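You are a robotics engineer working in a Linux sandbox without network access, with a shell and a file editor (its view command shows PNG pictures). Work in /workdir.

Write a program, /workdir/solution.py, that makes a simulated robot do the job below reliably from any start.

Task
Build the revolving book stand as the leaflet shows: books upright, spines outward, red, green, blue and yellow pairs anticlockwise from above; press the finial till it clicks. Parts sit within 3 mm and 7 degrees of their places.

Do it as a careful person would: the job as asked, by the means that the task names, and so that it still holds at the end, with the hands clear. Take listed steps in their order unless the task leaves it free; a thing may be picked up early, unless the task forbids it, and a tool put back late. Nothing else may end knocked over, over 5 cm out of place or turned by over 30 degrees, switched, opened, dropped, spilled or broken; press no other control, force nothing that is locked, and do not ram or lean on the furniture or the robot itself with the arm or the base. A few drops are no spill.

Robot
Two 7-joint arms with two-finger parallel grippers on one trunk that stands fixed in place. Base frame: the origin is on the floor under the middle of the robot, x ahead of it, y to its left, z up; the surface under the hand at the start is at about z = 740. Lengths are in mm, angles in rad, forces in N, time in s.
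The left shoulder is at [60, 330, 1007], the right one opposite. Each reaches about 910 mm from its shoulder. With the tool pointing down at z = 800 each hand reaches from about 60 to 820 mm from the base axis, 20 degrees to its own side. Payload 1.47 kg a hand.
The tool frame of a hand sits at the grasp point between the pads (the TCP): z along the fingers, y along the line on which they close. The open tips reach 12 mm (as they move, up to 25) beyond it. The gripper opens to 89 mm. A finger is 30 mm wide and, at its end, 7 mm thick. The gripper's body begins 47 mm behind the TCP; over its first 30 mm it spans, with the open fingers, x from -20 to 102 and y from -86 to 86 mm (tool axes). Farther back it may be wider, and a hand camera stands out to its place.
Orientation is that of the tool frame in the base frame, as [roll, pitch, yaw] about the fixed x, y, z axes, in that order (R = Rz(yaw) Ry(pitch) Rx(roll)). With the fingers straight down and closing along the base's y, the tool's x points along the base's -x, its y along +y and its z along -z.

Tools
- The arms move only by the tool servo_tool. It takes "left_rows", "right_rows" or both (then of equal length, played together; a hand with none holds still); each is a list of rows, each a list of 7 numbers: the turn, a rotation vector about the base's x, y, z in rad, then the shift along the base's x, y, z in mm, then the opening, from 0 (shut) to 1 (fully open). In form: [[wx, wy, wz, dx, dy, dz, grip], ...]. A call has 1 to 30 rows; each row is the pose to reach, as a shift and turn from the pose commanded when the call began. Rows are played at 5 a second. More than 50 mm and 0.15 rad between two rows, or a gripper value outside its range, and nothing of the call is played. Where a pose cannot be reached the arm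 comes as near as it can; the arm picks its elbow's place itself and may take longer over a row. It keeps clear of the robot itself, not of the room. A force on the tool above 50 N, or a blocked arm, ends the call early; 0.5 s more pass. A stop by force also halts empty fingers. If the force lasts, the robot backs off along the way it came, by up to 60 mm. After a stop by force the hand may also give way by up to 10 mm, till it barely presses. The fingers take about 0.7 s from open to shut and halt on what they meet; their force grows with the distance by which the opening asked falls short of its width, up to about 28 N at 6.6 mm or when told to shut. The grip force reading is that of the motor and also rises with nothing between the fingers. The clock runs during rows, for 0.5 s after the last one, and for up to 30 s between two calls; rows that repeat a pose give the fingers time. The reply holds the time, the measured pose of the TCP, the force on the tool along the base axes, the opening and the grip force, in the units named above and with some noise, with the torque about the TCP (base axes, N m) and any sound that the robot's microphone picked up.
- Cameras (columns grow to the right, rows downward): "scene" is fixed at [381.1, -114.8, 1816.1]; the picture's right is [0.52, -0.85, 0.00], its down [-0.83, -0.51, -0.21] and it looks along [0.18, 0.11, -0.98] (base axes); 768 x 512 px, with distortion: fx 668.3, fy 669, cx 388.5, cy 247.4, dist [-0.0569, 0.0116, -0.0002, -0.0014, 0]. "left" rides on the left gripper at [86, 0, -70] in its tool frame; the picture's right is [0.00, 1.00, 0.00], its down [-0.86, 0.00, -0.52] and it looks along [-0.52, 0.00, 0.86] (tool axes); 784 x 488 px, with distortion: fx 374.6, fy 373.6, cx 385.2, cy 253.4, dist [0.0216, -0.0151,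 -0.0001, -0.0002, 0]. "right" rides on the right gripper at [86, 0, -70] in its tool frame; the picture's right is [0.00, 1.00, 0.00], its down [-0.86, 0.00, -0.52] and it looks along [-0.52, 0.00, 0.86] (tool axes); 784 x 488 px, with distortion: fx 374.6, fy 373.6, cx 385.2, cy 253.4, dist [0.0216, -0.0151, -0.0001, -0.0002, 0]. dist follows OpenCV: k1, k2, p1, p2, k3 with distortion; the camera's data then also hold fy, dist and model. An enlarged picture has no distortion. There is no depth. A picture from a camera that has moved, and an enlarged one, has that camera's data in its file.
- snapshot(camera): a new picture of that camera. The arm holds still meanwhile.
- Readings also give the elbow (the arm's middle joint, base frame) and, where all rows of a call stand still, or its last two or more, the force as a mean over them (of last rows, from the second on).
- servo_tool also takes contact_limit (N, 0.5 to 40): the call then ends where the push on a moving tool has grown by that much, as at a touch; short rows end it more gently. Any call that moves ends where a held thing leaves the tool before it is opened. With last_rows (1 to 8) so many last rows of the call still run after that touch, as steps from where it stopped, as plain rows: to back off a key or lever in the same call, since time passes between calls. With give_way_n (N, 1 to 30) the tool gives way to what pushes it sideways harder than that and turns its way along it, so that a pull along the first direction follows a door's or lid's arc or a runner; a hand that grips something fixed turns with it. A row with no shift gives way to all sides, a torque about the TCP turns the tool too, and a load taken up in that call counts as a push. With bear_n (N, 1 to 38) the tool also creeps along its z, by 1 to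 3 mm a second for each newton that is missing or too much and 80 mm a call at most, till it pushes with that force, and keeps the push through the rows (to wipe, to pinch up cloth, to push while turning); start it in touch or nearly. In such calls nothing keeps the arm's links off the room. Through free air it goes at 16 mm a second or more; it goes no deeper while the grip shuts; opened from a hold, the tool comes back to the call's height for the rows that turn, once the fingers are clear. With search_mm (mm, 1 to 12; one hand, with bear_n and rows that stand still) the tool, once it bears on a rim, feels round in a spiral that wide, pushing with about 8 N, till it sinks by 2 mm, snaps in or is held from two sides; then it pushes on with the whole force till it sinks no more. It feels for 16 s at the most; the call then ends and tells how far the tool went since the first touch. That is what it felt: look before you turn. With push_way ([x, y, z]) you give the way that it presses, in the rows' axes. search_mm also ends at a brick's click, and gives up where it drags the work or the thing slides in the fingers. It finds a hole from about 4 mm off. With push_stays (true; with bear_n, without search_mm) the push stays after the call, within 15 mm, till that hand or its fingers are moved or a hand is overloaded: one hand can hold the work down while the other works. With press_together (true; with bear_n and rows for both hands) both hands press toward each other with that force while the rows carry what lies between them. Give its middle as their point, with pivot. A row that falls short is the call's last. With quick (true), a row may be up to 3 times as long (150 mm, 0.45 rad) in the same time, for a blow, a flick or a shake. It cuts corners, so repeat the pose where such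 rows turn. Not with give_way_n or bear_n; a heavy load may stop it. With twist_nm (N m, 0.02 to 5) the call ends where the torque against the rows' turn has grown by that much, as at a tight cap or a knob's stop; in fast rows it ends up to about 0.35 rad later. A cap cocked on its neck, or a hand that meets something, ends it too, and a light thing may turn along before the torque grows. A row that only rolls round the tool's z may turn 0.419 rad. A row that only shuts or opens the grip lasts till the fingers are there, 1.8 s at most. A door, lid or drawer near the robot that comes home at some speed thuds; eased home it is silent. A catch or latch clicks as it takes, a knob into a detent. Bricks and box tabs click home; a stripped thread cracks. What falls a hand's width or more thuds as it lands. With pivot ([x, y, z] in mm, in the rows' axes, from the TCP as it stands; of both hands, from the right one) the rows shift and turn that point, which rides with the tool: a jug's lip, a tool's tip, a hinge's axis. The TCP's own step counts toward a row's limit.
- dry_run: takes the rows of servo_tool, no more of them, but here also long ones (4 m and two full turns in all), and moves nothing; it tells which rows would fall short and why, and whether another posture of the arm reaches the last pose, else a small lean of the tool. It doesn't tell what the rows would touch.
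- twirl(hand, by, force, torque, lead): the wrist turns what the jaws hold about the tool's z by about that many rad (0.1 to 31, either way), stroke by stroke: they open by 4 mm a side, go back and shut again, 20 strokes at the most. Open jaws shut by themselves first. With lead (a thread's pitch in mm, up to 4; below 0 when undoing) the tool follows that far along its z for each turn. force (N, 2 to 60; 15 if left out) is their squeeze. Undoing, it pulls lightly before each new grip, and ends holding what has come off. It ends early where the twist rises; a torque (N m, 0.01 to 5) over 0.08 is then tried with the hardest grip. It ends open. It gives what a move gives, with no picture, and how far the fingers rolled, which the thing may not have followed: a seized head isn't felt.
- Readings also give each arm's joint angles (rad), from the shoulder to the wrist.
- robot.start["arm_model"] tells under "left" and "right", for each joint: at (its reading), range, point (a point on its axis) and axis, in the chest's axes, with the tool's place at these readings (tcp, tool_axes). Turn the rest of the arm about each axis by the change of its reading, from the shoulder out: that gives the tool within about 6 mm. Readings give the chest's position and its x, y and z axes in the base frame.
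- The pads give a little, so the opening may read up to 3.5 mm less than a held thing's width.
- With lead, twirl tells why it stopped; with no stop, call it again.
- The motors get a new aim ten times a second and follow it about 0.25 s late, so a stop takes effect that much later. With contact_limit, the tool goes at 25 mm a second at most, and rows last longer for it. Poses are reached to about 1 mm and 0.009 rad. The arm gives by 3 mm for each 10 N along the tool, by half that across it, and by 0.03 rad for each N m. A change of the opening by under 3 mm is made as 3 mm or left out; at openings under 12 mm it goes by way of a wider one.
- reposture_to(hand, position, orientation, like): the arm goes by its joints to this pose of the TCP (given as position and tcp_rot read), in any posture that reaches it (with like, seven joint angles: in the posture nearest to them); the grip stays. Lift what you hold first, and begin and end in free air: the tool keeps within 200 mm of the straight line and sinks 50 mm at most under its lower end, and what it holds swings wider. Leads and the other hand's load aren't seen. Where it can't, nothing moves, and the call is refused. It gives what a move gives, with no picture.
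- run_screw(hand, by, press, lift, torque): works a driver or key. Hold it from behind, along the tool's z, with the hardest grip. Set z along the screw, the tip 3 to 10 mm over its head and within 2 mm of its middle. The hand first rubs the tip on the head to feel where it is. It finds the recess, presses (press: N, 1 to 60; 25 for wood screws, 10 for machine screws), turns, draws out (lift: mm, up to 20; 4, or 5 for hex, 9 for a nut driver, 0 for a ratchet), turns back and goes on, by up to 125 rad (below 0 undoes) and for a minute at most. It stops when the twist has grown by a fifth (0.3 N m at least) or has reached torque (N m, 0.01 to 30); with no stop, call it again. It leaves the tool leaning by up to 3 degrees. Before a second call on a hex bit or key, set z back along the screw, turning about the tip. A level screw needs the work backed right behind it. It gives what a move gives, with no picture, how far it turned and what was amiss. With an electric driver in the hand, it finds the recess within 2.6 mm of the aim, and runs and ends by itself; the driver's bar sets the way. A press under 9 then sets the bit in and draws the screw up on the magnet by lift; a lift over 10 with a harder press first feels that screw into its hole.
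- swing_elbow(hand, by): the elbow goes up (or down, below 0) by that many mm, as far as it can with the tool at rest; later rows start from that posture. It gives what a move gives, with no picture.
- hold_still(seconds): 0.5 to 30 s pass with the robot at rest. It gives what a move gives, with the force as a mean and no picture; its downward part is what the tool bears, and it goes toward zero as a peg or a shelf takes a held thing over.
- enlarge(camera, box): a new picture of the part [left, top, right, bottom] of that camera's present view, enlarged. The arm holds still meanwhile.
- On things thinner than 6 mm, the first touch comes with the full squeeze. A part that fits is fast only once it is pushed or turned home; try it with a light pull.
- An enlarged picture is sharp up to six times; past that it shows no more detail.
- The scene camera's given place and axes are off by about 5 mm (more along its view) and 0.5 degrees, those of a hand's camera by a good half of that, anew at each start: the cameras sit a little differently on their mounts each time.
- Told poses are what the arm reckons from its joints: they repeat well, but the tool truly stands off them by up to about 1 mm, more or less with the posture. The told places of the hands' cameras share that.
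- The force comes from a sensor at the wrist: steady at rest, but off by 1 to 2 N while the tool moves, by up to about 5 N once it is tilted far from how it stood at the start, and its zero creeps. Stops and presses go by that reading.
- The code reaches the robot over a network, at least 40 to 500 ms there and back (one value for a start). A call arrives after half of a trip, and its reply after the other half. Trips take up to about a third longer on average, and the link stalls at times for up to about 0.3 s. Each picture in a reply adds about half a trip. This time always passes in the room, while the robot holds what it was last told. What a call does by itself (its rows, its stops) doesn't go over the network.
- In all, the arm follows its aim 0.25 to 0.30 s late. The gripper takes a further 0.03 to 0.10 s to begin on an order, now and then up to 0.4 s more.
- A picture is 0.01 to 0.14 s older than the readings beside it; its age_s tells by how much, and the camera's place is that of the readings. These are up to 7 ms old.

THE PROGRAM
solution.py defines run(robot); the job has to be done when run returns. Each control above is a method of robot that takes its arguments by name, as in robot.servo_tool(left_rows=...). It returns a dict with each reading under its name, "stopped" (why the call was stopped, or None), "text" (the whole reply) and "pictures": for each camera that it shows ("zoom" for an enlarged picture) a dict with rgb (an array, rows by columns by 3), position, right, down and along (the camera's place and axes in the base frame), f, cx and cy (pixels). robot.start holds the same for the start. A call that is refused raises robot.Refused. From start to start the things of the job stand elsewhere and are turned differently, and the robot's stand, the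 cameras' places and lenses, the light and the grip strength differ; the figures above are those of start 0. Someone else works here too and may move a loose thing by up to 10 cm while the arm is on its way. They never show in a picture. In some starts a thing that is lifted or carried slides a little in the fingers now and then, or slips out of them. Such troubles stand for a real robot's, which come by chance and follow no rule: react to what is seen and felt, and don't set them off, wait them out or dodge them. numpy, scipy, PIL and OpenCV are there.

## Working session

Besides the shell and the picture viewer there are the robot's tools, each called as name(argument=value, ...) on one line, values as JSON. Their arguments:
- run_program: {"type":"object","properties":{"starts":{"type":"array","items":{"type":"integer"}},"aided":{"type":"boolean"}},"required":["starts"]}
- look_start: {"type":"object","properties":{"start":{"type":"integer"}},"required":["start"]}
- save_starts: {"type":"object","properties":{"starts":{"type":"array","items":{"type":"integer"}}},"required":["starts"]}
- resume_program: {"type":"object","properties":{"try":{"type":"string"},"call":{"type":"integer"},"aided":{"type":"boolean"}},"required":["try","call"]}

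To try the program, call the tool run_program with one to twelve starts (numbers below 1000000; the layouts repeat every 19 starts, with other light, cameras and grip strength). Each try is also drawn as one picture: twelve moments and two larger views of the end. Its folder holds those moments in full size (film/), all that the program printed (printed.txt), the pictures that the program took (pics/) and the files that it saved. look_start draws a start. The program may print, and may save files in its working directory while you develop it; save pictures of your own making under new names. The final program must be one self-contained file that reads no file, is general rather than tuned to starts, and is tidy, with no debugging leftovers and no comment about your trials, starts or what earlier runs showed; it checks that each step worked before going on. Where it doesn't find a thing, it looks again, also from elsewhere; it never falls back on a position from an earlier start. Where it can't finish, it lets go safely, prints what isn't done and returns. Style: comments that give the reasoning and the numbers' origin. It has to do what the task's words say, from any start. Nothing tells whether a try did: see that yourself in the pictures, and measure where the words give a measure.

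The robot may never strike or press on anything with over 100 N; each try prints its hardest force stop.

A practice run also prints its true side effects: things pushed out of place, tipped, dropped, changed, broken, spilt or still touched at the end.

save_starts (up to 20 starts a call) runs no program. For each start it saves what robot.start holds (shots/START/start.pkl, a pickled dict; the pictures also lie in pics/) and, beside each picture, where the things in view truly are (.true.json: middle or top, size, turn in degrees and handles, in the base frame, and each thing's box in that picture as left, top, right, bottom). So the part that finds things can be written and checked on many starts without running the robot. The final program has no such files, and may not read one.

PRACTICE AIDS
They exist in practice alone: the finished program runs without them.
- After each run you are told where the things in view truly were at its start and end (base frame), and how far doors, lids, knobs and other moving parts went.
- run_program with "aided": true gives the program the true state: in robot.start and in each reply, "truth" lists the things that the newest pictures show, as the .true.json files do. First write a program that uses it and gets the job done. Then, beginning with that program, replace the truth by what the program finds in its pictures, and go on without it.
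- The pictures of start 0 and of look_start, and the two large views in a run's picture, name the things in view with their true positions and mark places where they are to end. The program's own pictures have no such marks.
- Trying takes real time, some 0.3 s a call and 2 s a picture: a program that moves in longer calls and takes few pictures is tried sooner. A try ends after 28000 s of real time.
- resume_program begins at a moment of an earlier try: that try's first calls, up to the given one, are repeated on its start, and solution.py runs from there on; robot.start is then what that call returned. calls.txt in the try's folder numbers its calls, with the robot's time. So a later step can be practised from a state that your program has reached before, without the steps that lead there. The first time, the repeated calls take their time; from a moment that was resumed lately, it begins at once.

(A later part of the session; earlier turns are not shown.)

run_program(starts=[0,5,9,11], aided=true)

```text
start 0: the program ran to its end; ended at 721 s after 276 calls; force stops 0; side effects: none; picture: runs/012_start0/film.png
truly, at the start (base frame, mm): weighted foot middle [565.0, -20.0, 818.0], turned 164.0 degrees; bearing ring middle [703.0, 57.0, 744.0], turned -129.0 degrees; lower deck middle [668.0, 306.0, 795.0], turned -93.0 degrees; top deck middle [502.0, 313.0, 759.0], turned -93.0 degrees; partition middle [448.0, 168.0, 792.0], turned -93.0 degrees; turned post middle [480.0, -191.0, 799.0], turned -90.0 degrees; miniature book middle [655.0, -246.0, 783.0], turned -87.0 degrees; miniature book middle [753.0, -347.0, 775.0], turned -32.0 degrees; partition middle [490.0, 166.0, 792.0], turned -93.0 degrees; turned post middle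 [480.0, -247.0, 799.0], turned -90.0 degrees; miniature book middle [537.0, -184.0, 783.0], turned 145.0 degrees; miniature book middle [574.0, -415.0, 775.0], turned 85.0 degrees; partition middle [532.0, 164.0, 792.0], turned -93.0 degrees; turned post middle [480.0, -303.0, 799.0], turned -90.0 degrees; miniature book middle [537.0, -303.0, 783.0], turned 77.0 degrees; miniature book middle [655.0, -188.0, 783.0], turned -92.0 degrees
truly, at the end (base frame, mm): lower deck middle [529.0, -21.0, 813.0], turned -90.0 degrees; top deck middle [529.0, -21.0, 872.0], turned -90.0 degrees; partition middle [448.0, 168.0, 792.0], turned -93.0 degrees; turned post middle [480.0, -191.0, 799.0], turned -90.0 degrees; miniature book middle [655.0, -246.0, 783.0], turned -87.0 degrees; miniature book middle [753.0, -347.0, 775.0], turned -32.0 degrees; partition middle [490.0, 166.0, 792.0], turned -93.0 degrees; turned post middle [480.0, -247.0, 799.0], turned -90.0 degrees; miniature book middle [537.0, -184.0, 783.0], turned 145.0 degrees; miniature book middle [574.0, -415.0, 775.0], turned 85.0 degrees; partition middle [532.0, 164.0, 792.0], turned -93.0 degrees; turned post middle [480.0, -303.0, 799.0], turned -90.0 degrees; miniature book middle [537.0, -303.0, 783.0], turned 77.0 degrees; miniature book middle [655.0, -188.0, 783.0], turned -92.0 degrees; partition middle [574.0, 162.0, 792.0], turned -93.0 degrees; turned post middle [480.0, -359.0, 799.0], turned -90.0 degrees
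-7.31, 6.09, 18.76]
left_moment: [0.13, 0.2, -0.02]
left_opening: 0.0
left_grasp_force: 22.3
left_joint angles: [0.536, 0.401, 0.131, 1.597, -0.059, 1.14, 0.037]
left_elbow: [196.0, 241.0, 1256.1]
right_position: [299.5, -479.4, 1060.0]
right_tcp_rot: [3.136, -0.001, -0.001]
right_ft_force: [0.1, -0.2, 0.4]
right_mean force: [0.01, -0.19, 0.46]
right_moment: [0.03, 0.01, -0.01]
right_opening: 0.0
right_grasp_force: 23.0
right_joint angles: [-1.553, -0.922, 0.616, 2.328, 0.478, 1.623, -1.117]
right_elbow: [87.1, -121.9, 1218.0]
left joints allow a turn about the tool's z of: [3.491, -3.142]
chest position: [-0.5, 0.3, 1007.0]
chest axes: [[1.0, 0.0, 0.0005], [0.0, 1.0, -0.0002], [-0.0005, 0.0002, 1.0]]
clock: 709.6
left_position: [526.5, -20.2, 939.9]
left_tcp_rot: [-3.138, -0.01, -0.644]
left_ft_force: [-11.3, 9.3, 27.9]
left_mean force: [-11.42, 9.35, 27.72]
left_moment: [0.19, 0.32, -0.03]
left_opening: 0.0
left_grasp_force: 22.0
left_joint angles: [0.536, 0.401, 0.131, 1.599, -0.059, 1.136, 0.038]
left_elbow: [196.0, 241.0, 1256.1]
right_position: [299.3, -479.4, 1060.2]
right_tcp_rot: [3.136, -0.001, -0.001]
right_ft_force: [-0.1, -0.4, 0.3]
right_mean force: [0.01, -0.15, 0.44]
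right_moment: [0.06, -0.01, 0.0]
right_opening: 0.0
right_grasp_force: 22.8
right_joint angles: [-1.553, -0.922, 0.616, 2.328, 0.478, 1.623, -1.117]
right_elbow: [87.1, -121.9, 1218.0]
left joints allow a turn about the tool's z of: [3.491, -3.142]
chest position: [-0.7, 0.4, 1007.0]
chest axes: [[1.0, 0.0, 0.0008], [0.0, 1.0, -0.0003], [-0.0008, 0.0003, 1.0]]
clock: 712.0
left_position: [527.3, -20.8, 940.1]
left_tcp_rot: [-3.138, -0.014, -0.643]
left_ft_force: [-15.7, 12.5, 37.9]
left_mean force: [-15.19, 12.19, 36.7]
left_moment: [0.26, 0.38, 0.02]
left_opening: 0.0
left_grasp_force: 22.0
left_joint angles: [0.536, 0.401, 0.131, 1.599, -0.061, 1.131, 0.04]
left_elbow: [196.0, 241.0, 1256.1]
right_position: [299.0, -479.4, 1060.3]
right_tcp_rot: [3.136, -0.001, -0.001]
right_ft_force: [-0.1, -0.3, 0.2]
right_mean force: [0.03, -0.14, 0.43]
right_moment: [0.05, -0.01, -0.01]
right_opening: 0.0
right_grasp_force: 23.0
right_joint angles: [-1.553, -0.922, 0.616, 2.328, 0.478, 1.623, -1.117]
right_elbow: [87.1, -121.9, 1218.0]
left joints allow a turn about the tool's z of: [3.491, -3.142]
chest position: [-1.0, 0.4, 1007.0]
chest axes: [[1.0, 0.0, 0.0011], [0.0, 1.0, -0.0004], [-0.0011, 0.0004, 1.0]]
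the finial, attempt 8: the left arm fell short of its aim
Not done: the finial

start 5: the program ran to its end; ended at 882 s after 381 calls; force stops 0; side effects: none; picture: runs/012_start5/film.png
truly, at the start (base frame, mm): weighted foot middle [555.0, -121.0, 818.0], turned -94.0 degrees; bearing ring middle [578.0, 79.0, 752.0], turned -179.0 degrees; lower deck middle [568.0, 193.0, 795.0], turned -90.0 degrees; top deck middle [402.0, 193.0, 759.0], turned -90.0 degrees; partition middle [355.0, 45.0, 792.0], turned -90.0 degrees; turned post middle [380.0, -291.0, 799.0], turned -90.0 degrees; miniature book middle [555.0, -346.0, 783.0], turned -87.0 degrees; miniature book middle [437.0, -528.0, 775.0], turned -6.0 degrees; partition middle [397.0, 45.0, 792.0], turned -90.0 degrees; turned post middle [380.0, -347.0, 799.0], turned -90.0 degrees; miniature book middle [438.0, -284.0, 783.0], turned 106.0 degrees; miniature book middle [510.0, -531.0, 775.0], turned -97.0 degrees; partition middle [439.0, 45.0, 792.0], turned -90.0 degrees; turned post middle [380.0, -403.0, 799.0], turned -90.0 degrees; miniature book middle [418.0, -401.0, 783.0], turned 171.0 degrees; miniature book middle [555.0, -288.0, 783.0], turned -92.0 degrees
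truly, at the end (base frame, mm): weighted foot middle [377.0, -120.0, 818.0], turned -95.0 degrees; lower deck middle [377.0, -120.0, 813.0], turned -90.0 degrees; top deck middle [377.0, -120.0, 872.0], turned -90.0 degrees; partition middle [355.0, 45.0, 792.0], turned -90.0 degrees; turned post middle [380.0, -291.0, 799.0], turned -90.0 degrees; miniature book middle [555.0, -346.0, 783.0], turned -87.0 degrees; miniature book middle [437.0, -528.0, 775.0], turned -6.0 degrees; partition middle [397.0, 45.0, 792.0], turned -90.0 degrees; turned post middle [380.0, -347.0, 799.0], turned -90.0 degrees; miniature book middle [438.0, -284.0, 783.0], turned 106.0 degrees; miniature book middle [510.0, -531.0, 775.0], turned -97.0 degrees; partition middle [439.0, 45.0, 792.0], turned -90.0 degrees; turned post middle [380.0, -403.0, 799.0], turned -90.0 degrees; miniature book middle [418.0, -401.0, 783.0], turned 171.0 degrees; miniature book middle [555.0, -288.0, 783.0], turned -92.0 degrees; partition middle [481.0, 45.0, 792.0], turned -90.0 degrees
 [-4.14, 5.62, 19.06]
left_moment: [0.25, 0.13, -0.01]
left_opening: 0.0
left_grasp_force: 21.6
left_joint angles: [1.155, 0.286, -0.223, 1.768, 0.07, 1.087, -0.045]
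left_elbow: [123.9, 214.0, 1274.1]
right_position: [299.7, -479.4, 1060.2]
right_tcp_rot: [-3.142, -0.004, 0.002]
right_ft_force: [0.2, 0.6, -0.1]
right_mean force: [0.17, 0.58, -0.07]
right_moment: [-0.08, 0.04, -0.01]
right_opening: 0.0
right_grasp_force: 22.5
right_joint angles: [-1.55, -0.916, 0.613, 2.327, 0.476, 1.623, -1.119]
right_elbow: [85.9, -123.1, 1220.0]
left joints allow a turn about the tool's z of: [3.142, -3.491]
chest position: [-0.4, 0.2, 1007.0]
chest axes: [[1.0, 0.0, 0.0004], [0.0, 1.0, -0.0003], [-0.0004, 0.0003, 1.0]]
clock: 871.1
left_position: [376.2, -118.9, 940.0]
left_tcp_rot: [-3.14, -0.011, -0.954]
left_ft_force: [-7.3, 9.3, 28.4]
left_mean force: [-6.87, 9.09, 27.79]
left_moment: [0.25, 0.22, -0.02]
left_opening: 0.0
left_grasp_force: 21.9
left_joint angles: [1.154, 0.286, -0.222, 1.77, 0.07, 1.084, -0.045]
left_elbow: [123.9, 214.0, 1274.1]
right_position: [299.4, -479.4, 1060.7]
right_tcp_rot: [-3.142, -0.004, 0.002]
right_ft_force: [0.2, 0.5, 0.0]
right_mean force: [0.17, 0.58, -0.05]
right_moment: [-0.07, 0.03, -0.01]
right_opening: 0.0
right_grasp_force: 22.8
right_joint angles: [-1.55, -0.916, 0.613, 2.327, 0.476, 1.623, -1.119]
right_elbow: [85.9, -123.1, 1220.0]
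left joints allow a turn about the tool's z of: [3.142, -3.491]
chest position: [-0.5, 0.4, 1007.0]
chest axes: [[1.0, 0.0, 0.0006], [0.0, 1.0, -0.0004], [-0.0006, 0.0004, 1.0]]
clock: 873.3
left_position: [376.3, -119.0, 940.0]
left_tcp_rot: [-3.141, -0.014, -0.954]
left_ft_force: [-10.3, 14.6, 38.5]
left_mean force: [-9.88, 13.32, 36.89]
left_moment: [0.43, 0.24, -0.02]
left_opening: 0.0
left_grasp_force: 21.8
left_joint angles: [1.152, 0.284, -0.22, 1.772, 0.07, 1.08, -0.045]
left_elbow: [124.1, 215.0, 1274.0]
right_position: [299.2, -479.3, 1060.9]
right_tcp_rot: [-3.142, -0.004, 0.002]
right_ft_force: [0.2, 0.6, -0.1]
right_mean force: [0.16, 0.56, -0.05]
right_moment: [-0.08, 0.03, -0.01]
right_opening: 0.0
right_grasp_force: 22.6
right_joint angles: [-1.55, -0.916, 0.613, 2.327, 0.476, 1.623, -1.119]
right_elbow: [85.9, -123.1, 1220.0]
left joints allow a turn about the tool's z of: [3.142, -3.491]
chest position: [-0.7, 0.5, 1007.1]
chest axes: [[1.0, 0.0, 0.0008], [0.0, 1.0, -0.0005], [-0.0008, 0.0005, 1.0]]
the finial, attempt 8: the left arm fell short of its aim
Not done: the finial

start 9: the program ran to its end; ended at 786 s after 301 calls; force stops 0; side effects: none; picture: runs/012_start9/film.png
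truly, at the start (base frame, mm): weighted foot middle [383.0, -83.0, 818.0], turned -71.0 degrees; bearing ring middle [490.0, 105.0, 752.0], turned -156.0 degrees; lower deck middle [518.0, 243.0, 795.0], turned -90.0 degrees; top deck middle [352.0, 243.0, 759.0], turned -90.0 degrees; partition middle [305.0, 95.0, 792.0], turned -90.0 degrees; turned post middle [330.0, -241.0, 799.0], turned -90.0 degrees; miniature book middle [505.0, -296.0, 783.0], turned -87.0 degrees; miniature book middle [425.0, -413.0, 783.0], turned -72.0 degrees; partition middle [347.0, 95.0, 792.0], turned -90.0 degrees; turned post middle [330.0, -297.0, 799.0], turned -90.0 degrees; miniature book middle [430.0, -236.0, 783.0], turned 131.0 degrees; miniature book middle [505.0, -412.0, 783.0], turned -86.0 degrees; partition middle [389.0, 95.0, 792.0], turned -90.0 degrees; turned post middle [330.0, -353.0, 799.0], turned -90.0 degrees; miniature book middle [593.0, -366.0, 775.0], turned -157.0 degrees; miniature book middle [505.0, -238.0, 783.0], turned -92.0 degrees
truly, at the end (base frame, mm): weighted foot middle [383.0, -85.0, 818.0], turned -71.0 degrees; lower deck middle [383.0, -85.0, 813.0], turned -90.0 degrees; top deck middle [384.0, -85.0, 872.0], turned -89.0 degrees; partition middle [305.0, 95.0, 792.0], turned -90.0 degrees; turned post middle [330.0, -241.0, 799.0], turned -90.0 degrees; miniature book middle [505.0, -296.0, 783.0], turned -87.0 degrees; miniature book middle [425.0, -413.0, 783.0], turned -72.0 degrees; partition middle [347.0, 95.0, 792.0], turned -90.0 degrees; turned post middle [330.0, -297.0, 799.0], turned -90.0 degrees; miniature book middle [430.0, -236.0, 783.0], turned 131.0 degrees; miniature book middle [505.0, -412.0, 783.0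], turned -86.0 degrees; partition middle [389.0, 95.0, 792.0], turned -90.0 degrees; turned post middle [330.0, -353.0, 799.0], turned -90.0 degrees; miniature book middle [593.0, -366.0, 775.0], turned -157.0 degrees; miniature book middle [505.0, -238.0, 783.0], turned -92.0 degrees; partition middle [431.0, 95.0, 792.0], turned -90.0 degrees
right_ft_force: [-0.2, 0.5, -0.5]
right_mean force: [-0.42, 0.63, -0.63]
right_moment: [-0.08, -0.02, -0.01]
right_opening: 0.0
right_grasp_force: 23.0
right_joint angles: [-1.555, -0.915, 0.618, 2.323, 0.476, 1.628, -1.117]
right_elbow: [86.9, -124.1, 1220.0]
left joints allow a turn about the tool's z of: [3.665, -2.967]
chest position: [-0.2, 0.2, 1007.1]
chest axes: [[1.0, 0.0, 0.0004], [0.0, 1.0, -0.0003], [-0.0004, 0.0003, 1.0]]
clock: 603.0
left_position: [382.5, -83.8, 940.1]
left_tcp_rot: [-3.135, 0.003, -0.909]
left_ft_force: [-6.5, 13.2, 27.8]
left_mean force: [-6.64, 13.3, 28.36]
left_moment: [0.15, 0.22, 0.01]
left_opening: 0.0
left_grasp_force: 21.8
left_joint angles: [-0.04, 0.401, 1.087, 1.845, -0.396, 1.138, 0.279]
left_elbow: [199.2, 289.0, 1267.0]
right_position: [299.4, -479.5, 1060.6]
right_tcp_rot: [-3.14, 0.0, -0.002]
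right_ft_force: [-0.4, 0.6, -0.4]
right_mean force: [-0.41, 0.62, -0.62]
right_moment: [-0.09, -0.06, -0.01]
right_opening: 0.0
right_grasp_force: 22.5
right_joint angles: [-1.555, -0.915, 0.618, 2.323, 0.476, 1.628, -1.117]
right_elbow: [86.9, -124.1, 1220.0]
left joints allow a turn about the tool's z of: [3.665, -2.967]
chest position: [-0.4, 0.3, 1007.1]
chest axes: [[1.0, 0.0, 0.0005], [0.0, 1.0, -0.0004], [-0.0005, 0.0004, 1.0]]
clock: 605.3
left_position: [382.9, -84.4, 940.1]
left_tcp_rot: [-3.133, 0.002, -0.909]
left_ft_force: [-9.0, 18.2, 39.3]
left_mean force: [-8.76, 17.39, 37.43]
left_moment: [0.28, 0.3, -0.01]
left_opening: 0.0
left_grasp_force: 21.7
left_joint angles: [-0.035, 0.401, 1.084, 1.843, -0.4, 1.138, 0.279]
left_elbow: [198.9, 288.0, 1267.0]
right_position: [299.2, -479.3, 1060.7]
right_tcp_rot: [-3.14, 0.0, -0.002]
right_ft_force: [-0.5, 0.6, -0.5]
right_mean force: [-0.37, 0.6, -0.63]
right_moment: [-0.1, -0.07, -0.01]
right_opening: 0.0
right_grasp_force: 22.3
right_joint angles: [-1.555, -0.915, 0.618, 2.323, 0.476, 1.628, -1.117]
right_elbow: [86.9, -124.1, 1220.0]
left joints allow a turn about the tool's z of: [3.665, -2.967]
chest position: [-0.6, 0.6, 1007.1]
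chest axes: [[1.0, 0.0, 0.0008], [0.0, 1.0, -0.0006], [-0.0008, 0.0006, 1.0]]
the finial, attempt 4: the left arm fell short of its aim
the finial, attempt 5: the finial is not where it was seen
the finial, attempt 6: there is no room for the fingers round the finial
the finial, attempt 7: there is no room for the fingers round the finial
the finial, attempt 8: there is no room for the fingers round the finial
Not done: the finial

start 11: the program ran to its end; ended at 789 s after 301 calls; force stops 1, the hardest at 50 N; side effects: none; picture: runs/012_start11/film.png
truly, at the start (base frame, mm): weighted foot middle [459.0, -75.0, 818.0], turned -171.0 degrees; bearing ring middle [595.0, 2.0, 744.0], turned 5.0 degrees; lower deck middle [565.0, 263.0, 795.0], turned -88.0 degrees; top deck middle [399.0, 257.0, 759.0], turned -88.0 degrees; partition middle [357.0, 107.0, 792.0], turned -88.0 degrees; turned post middle [380.0, -241.0, 799.0], turned -90.0 degrees; miniature book middle [555.0, -296.0, 783.0], turned -87.0 degrees; miniature book middle [463.0, -354.0, 783.0], turned -93.0 degrees; partition middle [399.0, 109.0, 792.0], turned -88.0 degrees; turned post middle [380.0, -297.0, 799.0], turned -90.0 degrees; miniature book middle [463.0, -238.0, 783.0], turned -94.0 degrees; miniature book middle [349.0, -480.0, 775.0], turned 75.0 degrees; partition middle [441.0, 111.0, 792.0], turned -88.0 degrees; turned post middle [380.0, -353.0, 799.0], turned -90.0 degrees; miniature book middle [463.0, -412.0, 783.0], turned -88.0 degrees; miniature book middle [555.0, -238.0, 783.0], turned -92.0 degrees
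truly, at the end (base frame, mm): lower deck middle [460.0, -77.0, 813.0], turned -91.0 degrees; top deck middle [460.0, -77.0, 872.0], turned -91.0 degrees; partition middle [357.0, 107.0, 792.0], turned -88.0 degrees; turned post middle [380.0, -241.0, 799.0], turned -90.0 degrees; miniature book middle [555.0, -296.0, 783.0], turned -87.0 degrees; miniature book middle [463.0, -354.0, 783.0], turned -93.0 degrees; partition middle [399.0, 109.0, 792.0], turned -88.0 degrees; turned post middle [380.0, -297.0, 799.0], turned -90.0 degrees; miniature book middle [463.0, -238.0, 783.0], turned -94.0 degrees; miniature book middle [349.0, -480.0, 775.0], turned 75.0 degrees; partition middle [441.0, 111.0, 792.0], turned -88.0 degrees; turned post middle [380.0, -353.0, 799.0], turned -90.0 degrees; miniature book middle [463.0, -412.0, 783.0], turned -88.0 degrees; miniature book middle [555.0, -238.0, 783.0], turned -92.0 degrees; partition middle [483.0, 112.0, 792.0], turned -88.0 degrees; turned post middle [380.0, -409.0, 799.0], turned -90.0 degrees
4, 0.2]
right_mean force: [-0.39, -0.42, 0.05]
right_moment: [0.05, -0.05, -0.01]
right_opening: 0.0
right_grasp_force: 22.5
right_joint angles: [-1.559, -0.927, 0.618, 2.328, 0.482, 1.625, -1.124]
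right_elbow: [88.1, -121.0, 1217.0]
left joints allow a turn about the tool's z of: [3.665, -2.967]
chest position: [-0.4, 0.3, 1006.9]
chest axes: [[1.0, 0.0, 0.0004], [0.0, 1.0, -0.0002], [-0.0004, 0.0002, 1.0]]
stops so far: 1, the hardest at 50 N
clock: 658.7
left_position: [460.4, -75.4, 940.7]
left_tcp_rot: [-3.138, -0.009, -0.791]
left_ft_force: [-6.4, 10.8, 29.2]
left_mean force: [-5.97, 10.26, 28.08]
left_moment: [0.14, 0.19, -0.01]
left_opening: 0.0
left_grasp_force: 22.1
left_joint angles: [0.093, 0.492, 0.864, 1.649, -0.405, 1.18, 0.262]
left_elbow: [224.0, 274.9, 1248.9]
right_position: [299.3, -479.5, 1060.3]
right_tcp_rot: [3.137, -0.002, 0.0]
right_ft_force: [-0.4, -0.4, 0.1]
right_mean force: [-0.41, -0.43, 0.07]
right_moment: [0.05, -0.06, -0.01]
right_opening: 0.0
right_grasp_force: 22.2
right_joint angles: [-1.559, -0.927, 0.618, 2.328, 0.482, 1.625, -1.124]
right_elbow: [88.1, -121.0, 1217.0]
left joints allow a turn about the tool's z of: [3.665, -2.967]
chest position: [-0.8, 0.3, 1007.1]
chest axes: [[1.0, 0.0, 0.0006], [0.0, 1.0, -0.0004], [-0.0006, 0.0004, 1.0]]
stops so far: 1, the hardest at 50 N
clock: 661.1
left_position: [460.5, -75.5, 940.7]
left_tcp_rot: [-3.137, -0.009, -0.791]
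left_ft_force: [-8.6, 14.1, 37.4]
left_mean force: [-8.48, 13.9, 36.83]
left_moment: [0.21, 0.25, -0.03]
left_opening: 0.0
left_grasp_force: 21.6
left_joint angles: [0.094, 0.492, 0.862, 1.651, -0.405, 1.178, 0.262]
left_elbow: [224.0, 274.0, 1249.0]
right_position: [299.2, -479.4, 1060.4]
right_tcp_rot: [3.137, -0.002, 0.0]
right_ft_force: [-0.4, -0.4, 0.1]
right_mean force: [-0.4, -0.44, 0.07]
right_moment: [0.05, -0.06, -0.01]
right_opening: 0.0
right_grasp_force: 22.7
right_joint angles: [-1.559, -0.927, 0.618, 2.328, 0.482, 1.625, -1.124]
right_elbow: [88.1, -121.0, 1217.0]
left joints allow a turn about the tool's z of: [3.665, -2.967]
chest position: [-0.9, 0.4, 1007.1]
chest axes: [[1.0, 0.0, 0.0008], [0.0, 1.0, -0.0005], [-0.0008, 0.0005, 1.0]]
stops so far: 1, the hardest at 50 N
the finial, attempt 5: the left arm fell short of its aim
the finial, attempt 6: the finial is not where it was seen
the finial, attempt 7: there is no room for the fingers round the finial
the finial, attempt 8: the finial is not where it was seen
Not done: the finial
```

```bash
cd /workdir && ls runs | tail -8 && wc -l src/* && cat dev/lg.sh && cat src/40_job.py
```

```text
011_start11
011_start2
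011_start4
011_start9
012_start0
012_start11
012_start5
012_start9
  112 src/10_base.py
  218 src/12_shapes.py
  214 src/14_view.py
  245 src/16_find.py
  207 src/20_hand.py
  105 src/25_grasp.py
  402 src/30_bench.py
  400 src/40_job.py
 1903 total
#!/bin/bash
# lg.sh RUN [from call] [to call] [egrep pattern]
awk -v a=${2:-0} -v b=${3:-99999} '$1>=a&&$1<=b' /workdir/runs/$1/log.txt | grep -E -- "${4:-.}" | sed 's/  */ /g; s/\[ /[/g; s/ \]/]/g; s/the force on the tool changed by as much.*/TOUCH/; s/(.contact_limit., /CL/' | cut -c1-${W:-200}
# ---------------------------------------------------------------------------------------------
# The leaflet's steps.
# ---------------------------------------------------------------------------------------------

# Places on the lower deck's +x side; the other three sides are the same, turned. The books'
# places come from fitting the leaflet's drawings: spines flush with the partition's end.
PARTITION_SEAT = upright([*SLOT_AT, PLATE - SLOT_DEPTH])
POST_SEAT = upright([HOLE_AT, HOLE_AT, PLATE - PIN_DEPTH])
BOOK_SEATS = [upright([44.8, 7.7, PLATE]), upright([44.8, 39.6, PLATE])]
ATTEMPTS = 8


def on_side(side, seat):
    return upright([0, 0, 0], side * PI / 2) @ seat


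def spiral(count, pitch):
    """Evenly spread offsets, ever farther out, as the seeds of a sunflower lie."""
    return pitch * np.sqrt(count) * turn_z(2.4 * count)[:, 0]


class Job(Bench):
    """Each step starts from what is seen to be there, so it can be repeated after a mishap."""

    def __init__(self, robot):
        super().__init__(robot)
        self.flaws = {}

    def steps(self):
        left, right = self.left, self.right
        # Side 2 faces the robot, as the red pair faces the reader in the leaflet.
        books = [(f"{cover} book {number + 1}", cover, on_side(side + 2, seat))
                 for side, cover in enumerate(PAIRS) for number, seat in enumerate(BOOK_SEATS)]
        return [("looking the kit over", left, self.look_over),
                ("the foot", left, self.site_foot),
                ("the bearing ring", left, self.fit_ring),
                ("the lower deck", left, self.fit_lower_deck),
                *[(f"partition {side + 1}", left, partial(self.fit_partition, side)) for side in range(4)],
                ("setting up the right camera", right, self.set_up_right),
                *[(f"post {side + 1}", right, partial(self.fit_post, side)) for side in range(4)],
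                *[(book[0], right, partial(self.fit_book, *book)) for book in books],
                *[(f"checking {book[0]}", right, partial(self.fit_book, *book)) for book in reversed(books)],
                ("the top deck", left, self.fit_top_deck),
                ("the finial", left, self.fit_finial)]

    def work(self, steps):
        for done, step in enumerate(steps):
            if not self.attempt(*step):
                print("Not done:", ", ".join(name for name, _, _ in steps[done:]))
                break
        for flaw in self.flaws.values():
            print("Not right:", flaw)
        for hand in (self.left, self.right):
            for action in (self.free, self.let_go, self.park):
                try:
                    action(hand)
                except (Trouble, self.robot.Refused) as trouble:
                    print(f"clearing the {hand.side} hand: {trouble}")

    def attempt(self, name, hand, step):
        """Does a step; after any trouble it frees the hand, looks afresh and tries again."""
        self.hints, self.tried, self.doubted = [], [], []
        for attempt in range(ATTEMPTS):
            try:
                if attempt:
                    self.recover(hand, attempt)
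                self.use(hand)
                step()
                return True
            except (Trouble, self.robot.Refused) as trouble:
                print(f"{name}, attempt {attempt + 1}: {trouble}")
                self.tried += [self.trying] if self.trying else []
                self.trying = None
        return False

    def recover(self, hand, attempt):
        """Looks where the trouble arose, and over ever more of the table while a part is missing."""
        place = self.working.pose.p
        self.free(self.working)
        self.look_round(self.working, place, attempt)
        for looker in (hand, self.left if hand is self.right else self.right):
            if any(shape in PARTS_OF[hand.side] for shape, _ in self.missing()):
                self.survey(looker, attempt)

    def free(self, hand):
        """Puts a load back where it came from. After a slip the fingers may have shut on the spindle."""
        if hand.thing:
            self.set_down(hand, hand.thing.home)
        elif hand.opening > hand.asked_opening + 3:
            hand.set_opening(hand.opening + 9)

    def let_go(self, hand):
        """The last resort: lowers a load where it is until it rests."""
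        if hand.thing:
            hand.lower(TABLE)
            hand.release()

    def wanted(self, shape, cover=None):
        found = self.loose_ones(shape, cover)
        if not found:
            raise Trouble(f"no {Thing(shape, None, cover)} is in sight")
        return found[0]

    def arrived(self, shape, goal, cover=None, within=(3, 3, 4)):
        """A loose part that is at its place already, as when it slipped on the last stretch."""
        self.hints.append(Thing(shape, goal))
        return next((thing for thing in self.loose_ones(shape, cover) if thing.pose.R[2, 2] > 0.995
                     and (abs(goal.inverse()(thing.pose.p)) < within).all()), None)

    def leave(self, hand, goal):
        """Lets go, and looks whether the part sits within 3 mm of its place."""
        thing = hand.thing
        hand.release()
        hand.rise(CROSSING + 30 * (thing.shape is TOP_DECK))
        thing.pose = goal
        fit = self.fit(thing, [hand.look(thing.cloud)], 1, 1, 0.02, 0.02)
        if fit.support < SEEN or norm(fit.pose.p - goal.p) > 3:
            raise Trouble(f"the {thing} does not sit in its place")
        thing.pose = fit.pose

    def build_in(self, thing, seat=None):
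        self.loose.remove(thing)
        self.built.append(thing)
        thing.seat = seat

    def look_over(self):
        for hand in (self.right, self.left):
            if not self.overviews[hand.side]:
                self.survey(hand)
        self.calibrate_on(self.left, self.wanted(LOWER_DECK))
        self.review(self.left)

    def set_up_right(self):
        self.calibrate_on(self.right, self.deck)
        self.survey(self.right)

    # ----- Parts that go over the spindle -----

    def site_foot(self):
        """The foot stays where it is if both arms reach all round it, nothing tall is near and it
        does not hem the finial in; else it goes to the nearest bare spot where that holds."""
        foot = self.wanted(FOOT)
        places, bare = self.spots(foot)
        places = np.vstack([foot.pose.p, places[bare > 76]])
        tall = self.obstacles(foot)
        lack = (np.maximum(135 - distances(places, tall[tall[:, 2] > DECK_SEAT + 8]), 0)
                + np.maximum(distances(places, SHOULDER["left"][None]) - 610, 0)
                + np.maximum(distances(places, SHOULDER["right"][None]) - 560, 0))
        for finial in self.loose_ones(FINIAL):
            if not self.rate_grasps(self.left, any_grasps(finial), self.obstacles(finial), 3):
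                lack += np.maximum(115 - distances(places, finial.middle[None]), 0)
        best = np.argmin(lack + 0.02 * distances(places, places[:1]) + 5 * (np.arange(len(places)) > 0))
        if best:
            self.take(self.left, foot)
            self.set_down(self.left, upright(places[best], foot.pose.yaw))
            for ring in self.loose_ones(RING):
                if norm(ring.pose.p - places[0]) < 30:
                    ring.pose = ring.pose.shifted(places[best] - places[0])

    def see_foot(self, hand, yaw):
        """Finds the spindle from two sides, with the load held so as not to hide it."""
        foot, places = self.wanted(FOOT), []
        over = hand.holding_at(upright(at_height(self.spindle, CROSSING + 25 * (hand.thing.shape is RING)), yaw))
        for side in (-1, 1):
            hand.travel(over.shifted(over.R[:, 1] * side * (hand.thing.shape.size[1] / 2 + 50)))
            fit = self.fit(foot, [hand.look(foot.cloud)], 2.5, 0, 0, 0, upright(at_height(self.spindle, TABLE)))
            places.append(fit.pose.p)
            if fit.support < SEEN or norm(places[-1] - places[0]) > 3:
                self.loose.remove(foot)
                raise Trouble("the foot is not where it was")
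        foot.pose = upright(np.mean(places, axis=0))

    def thread(self, hand, yaw, z):
        """Lowers the load over the spindle to the height z; the spindle's tip is a 2 mm lead-in."""
        hand.travel(hand.holding_at(upright(at_height(self.spindle, SPINDLE_TOP + 18), yaw)))
        for count in range(9):
            if count % 3 == 0:
                self.see_load(hand)
            hand.settle(upright(at_height(self.spindle + spiral(count, 1.2), SPINDLE_TOP + 2.5), yaw))
            if hand.lower(z, 5):
                return
            hand.go(hand.aim.shifted(UP * (SPINDLE_TOP + 8 - hand.thing.pose.p[2])), speed=60)
        raise Trouble(f"the {hand.thing} does not go down the spindle")

    def fit_ring(self):
        self.site_foot()
        hand, height = self.left, TABLE + FOOT_HEIGHT
        if not self.arrived(RING, upright(at_height(self.spindle, height)), within=6):
            ring = self.wanted(RING)
            self.take(hand, ring)
            self.see_foot(hand, ring.pose.yaw)
            # The spindle nears the palm 68 mm down; from there the ring slides the rest by itself.
            self.thread(hand, ring.pose.yaw, SPINDLE_TOP - 66)
            self.leave(hand, upright(at_height(self.spindle, height)))

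    def fit_lower_deck(self):
        hand, foot, deck = self.left, self.wanted(FOOT), self.wanted(LOWER_DECK)
        if not self.arrived(LOWER_DECK, upright(at_height(self.spindle, DECK_SEAT))):
            self.fit_ring()
            # The stand would cover, or bar the gripper from, a finial that lies close by.
            finial = self.wanted(FINIAL)
            if norm((finial.middle - self.spindle)[:2]) < 175:
                self.take(hand, finial, any_grasps)
                self.set_aside(hand, finial_grasps)
            self.take(hand, deck)
            self.see_foot(hand, 0.0)
            self.thread(hand, 0.0, DECK_SEAT)
            self.leave(hand, upright(at_height(self.spindle, DECK_SEAT)))
        self.deck = deck
        self.loose = [thing for thing in self.loose if thing.shape not in (FOOT, RING, LOWER_DECK)]
        self.built = [foot, Thing(RING, foot.pose.shifted(UP * FOOT_HEIGHT)), deck]

    def fit_top_deck(self):
        hand, top = self.left, self.wanted(TOP_DECK)
        if not self.arrived(TOP_DECK, upright(at_height(self.spindle, TOP_SEAT), self.deck.pose.yaw)):
            self.take(hand, top)
            yaw = top.pose.yaw + wrap(self.deck.pose.yaw - top.pose.yaw, PI / 2)
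            self.thread(hand, yaw, TOP_SEAT)
            self.leave(hand, upright(at_height(self.spindle, TOP_SEAT), yaw))
        self.build_in(top, self.deck.pose.inverse() @ top.pose)

    def fit_finial(self):
        hand, goal = self.left, upright(at_height(self.spindle, SPINDLE_TOP - 9))
        finial = self.arrived(FINIAL, goal, within=(3, 3, 8))
        if not finial:
            finial = self.wanted(FINIAL)
            self.take(hand, finial, finial_grasps)
            # A tilted hand clears the top deck only across the middle of a side.
            yaws = self.deck.pose.yaw - heading_of(hand.holding_at(goal)) + np.arange(4) * PI / 2
            self.thread(hand, self.easiest(hand, [upright(goal.p + UP * 20, yaw) for yaw in yaws]).yaw, SPINDLE_TOP - 5)
            hand.release(50)
            finial.pose = goal
        self.press_finial(hand, finial)
        self.build_in(finial)

    def see_finial(self, hand, finial):
        """The height of the finial's underside above the top deck's boss."""
        hand.travel(tool_pose(at_height(self.spindle, SPINDLE_TOP + 75), hand.bearing(self.spindle)), opening=50)
        fit = self.fit(finial, [hand.look(finial.cloud)], 0.3, 4, 0.02, 0, upright(at_height(self.spindle, finial.pose.p[2])))
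        if fit.support < SEEN:
            raise Trouble("the finial is not on the spindle")
        finial.pose = fit.pose
        return fit.pose.p[2] - TOP_SEAT - TOP_PLATE - BOSS

    def press_finial(self, hand, finial):
        hand.rise(SPINDLE_TOP + 50)
        self.see_finial(hand, finial)
        hand.set_opening(0)
        hand.feel(hand.aim.shifted(-UP * 40), 7, 4)
        for push in (12, 20, 29, 38):
            hand.play([hand.aim] * 8, bear_n=push)
            print(hand.reply["text"])
        hand.go(hand.aim.shifted(UP * 25), speed=60)
        self.see_finial(hand, finial)

    # ----- Parts that stand on the lower deck -----

    def see_deck(self, hand):
        view = hand.look(self.deck.cloud)
        if not self.see_stand([view]):
            raise Trouble("the stand is not where it was")
        return view

    def easiest(self, hand, goals):
        """Of like goals the one with room for the hand, the camera outward and the wrist at ease."""
        def ease(goal):
            tool, outward = hand.holding_at(goal), at_height(goal.p - self.spindle, 0)
            return (min(hand.room(points, tool, hand.grasp.opening), 10) - 0.3 * hand.strain(tool)
                    - tool.R[2, 2] * tool.R[:, 0] @ outward / (norm(outward) + 1))
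        points = self.obstacles(hand.thing)
        return max(goals, key=ease)

    def carry(self, hand, goal):
        """Brings the load above its place on the deck. It goes low and round the stand, on the side
        away from the table's edge, so as not to be carried over the work."""
        end = hand.lifted(hand.holding_at(goal), POST_TIPS + 12)
        start, goal = (complex(*(pose.p - self.spindle)[:2]) for pose in (hand.aim, end))
        if abs(start) < 160 or max(hand.aim.R[2, 2], end.R[2, 2]) > -0.99:
            return hand.travel(end)
        hand.rise(max([TRAY + 70] + [thing.top for thing in self.others(hand.thing, *self.built)]) + 14)
        first, last = np.angle(start), np.angle(goal)
        if abs(last - first) > 3.4 and abs(last) > 2.4:
            last = first + wrap(last - first)
        # The way meets and leaves a circle of 160 mm round the spindle along its tangents.
        last = np.clip(first, last - 0.9, last + 0.9)
        first += np.clip(last - first, *np.arccos(160 / abs(start)) * np.array([-1, 1]))
        via = [at_height(self.spindle + 160 * turn_z(angle)[:, 0], hand.aim.p[2])
               for angle in np.linspace(first, last, 8)]
        high = Pose(at_height(via[-1], max(end.p[2], hand.aim.p[2])), end.R)
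        hand.go(high, high, end, via=via)

    def plug(self, hand, shape, seat, turns, within):
        """Sets a partition or post into its 9 mm deep socket. Sliding it about would only turn the
        deck along, so after a miss it is lifted and tried again a little to one side."""
        thing = self.arrived(shape, self.deck.pose @ seat)
        if not thing:
            thing = self.wanted(shape)
            self.take(hand, thing, post_grasps if shape is POST else plain_grasps)
            seat = self.deck.pose.inverse() @ self.easiest(
                hand, [self.deck.pose @ seat @ upright([0, 0, 0], 2 * PI * k / turns) for k in range(turns)])
            self.carry(hand, self.deck.pose @ seat)
            self.see_load(hand)
            self.see_deck(hand)
            pitch = 0.3 if hand.aim.R[2, 2] < -0.99 else 0.9
            for count in range(15):
                if count % 3 == 0:
                    hand.go(hand.holding_at(self.deck.pose @ seat.shifted(UP * 26 + 0.1 * at_height(seat.p, 0))), speed=120)
                    self.see_load(hand)
                    self.see_deck(hand)
                goal = self.deck.pose @ seat
                hand.settle(goal.shifted(UP * 11 + spiral(count, pitch)), within)
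                if hand.lower(goal.p[2]):
                    break
                hand.go(hand.aim.shifted(UP * (goal.p[2] + 12 - thing.pose.p[2])))
            else:
                raise Trouble(f"the {thing} does not go into the deck")
            self.leave(hand, goal)
        self.build_in(thing, seat)

    def fit_partition(self, side):
        self.plug(self.left, PARTITION, on_side(side, PARTITION_SEAT), 2, 0.35)

    def fit_post(self, side):
        self.plug(self.right, POST, on_side(side, POST_SEAT), 16, 0.6)

    def fit_book(self, name, cover, seat):
        """Brings a book to its seat; if one is there already, sees that it has not been disturbed."""
        hand = self.right
        for book in [thing for thing in self.built if thing.cover and norm(thing.seat.p - seat.p) < 12]:
            self.built.remove(book)
            self.loose.append(book)
        book = self.arrived(BOOK, self.deck.pose @ seat @ Pose([12, 0, 0]), cover, (20, 5, 4))
        if not book or book.pose.angle_to(self.deck.pose @ seat) > 0.25:
            self.wanted(BOOK, cover)
            book = max(self.loose_ones(BOOK, cover), key=lambda book: max(
                [-99] + [worth for worth, _ in self.rate_grasps(hand, book_grasps(book), self.obstacles(book))]))
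            self.take(hand, book, book_grasps)
            self.shelve(hand, seat @ Pose([BOOK_OUT, 0, 0]))
        off = self.push_book(hand, book, seat)
        self.flaws.pop(name, None)
        if norm(off.p) > 3 or abs(off.yaw) > np.radians(7):
            self.flaws[name] = f"{name} stands {norm(off.p):.1f} mm and {abs(np.degrees(off.yaw)):.0f} degrees off"
        self.build_in(book, seat @ off)

    def shelve(self, hand, seat):
        """Stands the book in the hand on the deck."""
        self.hints.append(Thing(BOOK, self.deck.pose @ seat))
        self.carry(hand, self.deck.pose @ seat)
        self.see_load(hand)
        self.see_deck(hand)
        hand.settle(self.deck.pose @ seat.shifted(UP * 92), 1.0)
        if hand.feel(hand.holding_at(self.deck.pose @ seat.shifted(UP * 7)), 25, 4):
            raise Trouble(f"the {hand.thing} met something on its way down")
        self.see_load(hand)
        self.see_deck(hand)
        hand.settle(self.deck.pose @ seat.shifted(UP * 5))
        if not hand.lower(self.deck.pose(seat.p)[2], 3):
            raise Trouble(f"the {hand.thing} does not go down onto the deck")
        hand.release(30)
        hand.go(hand.aim.shifted((self.deck.pose @ seat).R[:, 0] * 8 + UP * 22), speed=60)

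    def see_book(self, hand, book, seat):
        """How a book on the deck stands against its seat."""
        was = self.deck.pose.inverse() @ book.pose
        view = self.see_deck(hand)
        guess = self.deck.pose @ upright(at_height(was.p, PLATE), was.yaw)
        fit = self.fit(book, [view], 1.2, 0.2, 0.004, 0.03, guess)
        if fit.support < 0.65:
            fit = max(fit, self.fit(book, [view], 4, 0.2, 0.004, 0.06, guess), key=lambda fit: fit.support)
        if fit.support < SEEN:
            raise Trouble(f"the {book} does not stand on the deck")
        book.pose = fit.pose
        return (self.deck.pose @ seat).inverse() @ book.pose

    def push_book(self, hand, book, seat):
        """Pushes a book home by its spine, 14 mm above the deck so that it cannot tip. The sides
        of the two fingertips, a little apart, keep it square. Returns how it then stands."""
        opening = 12.0
        tips = tool_pose([25, 0, 14], 0.0, -0.14) @ Pose([15, 0, -tip_reach(opening)])
        hand.travel(hand.lifted(self.deck.pose @ seat @ tips), opening=opening)
        off = self.see_book(hand, book, seat)
        for _ in range(3):
            if off.p[0] < 1.5:
                break
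            goal = self.deck.pose @ seat
            start = goal @ Pose([off.p[0] + 5, off.p[1], 0]) @ tips
            hand.go(hand.lifted(start), start)
            hand.feel(goal @ Pose([0.5, 0, 0]) @ tips, 15, 6)
            book.pose = goal @ Pose([goal.inverse()((hand.pose @ tips.inverse()).p)[0], 0, 0])
            hand.go(hand.aim.shifted(goal.R[:, 0] * 8), speed=60)
            hand.rise()
            off = self.see_book(hand, book, seat)
        if off.p[0] > 3:
            raise Trouble(f"the {book} does not go home")
        return off


def run(robot):
    job = Job(robot)
    job.work(job.steps())
```

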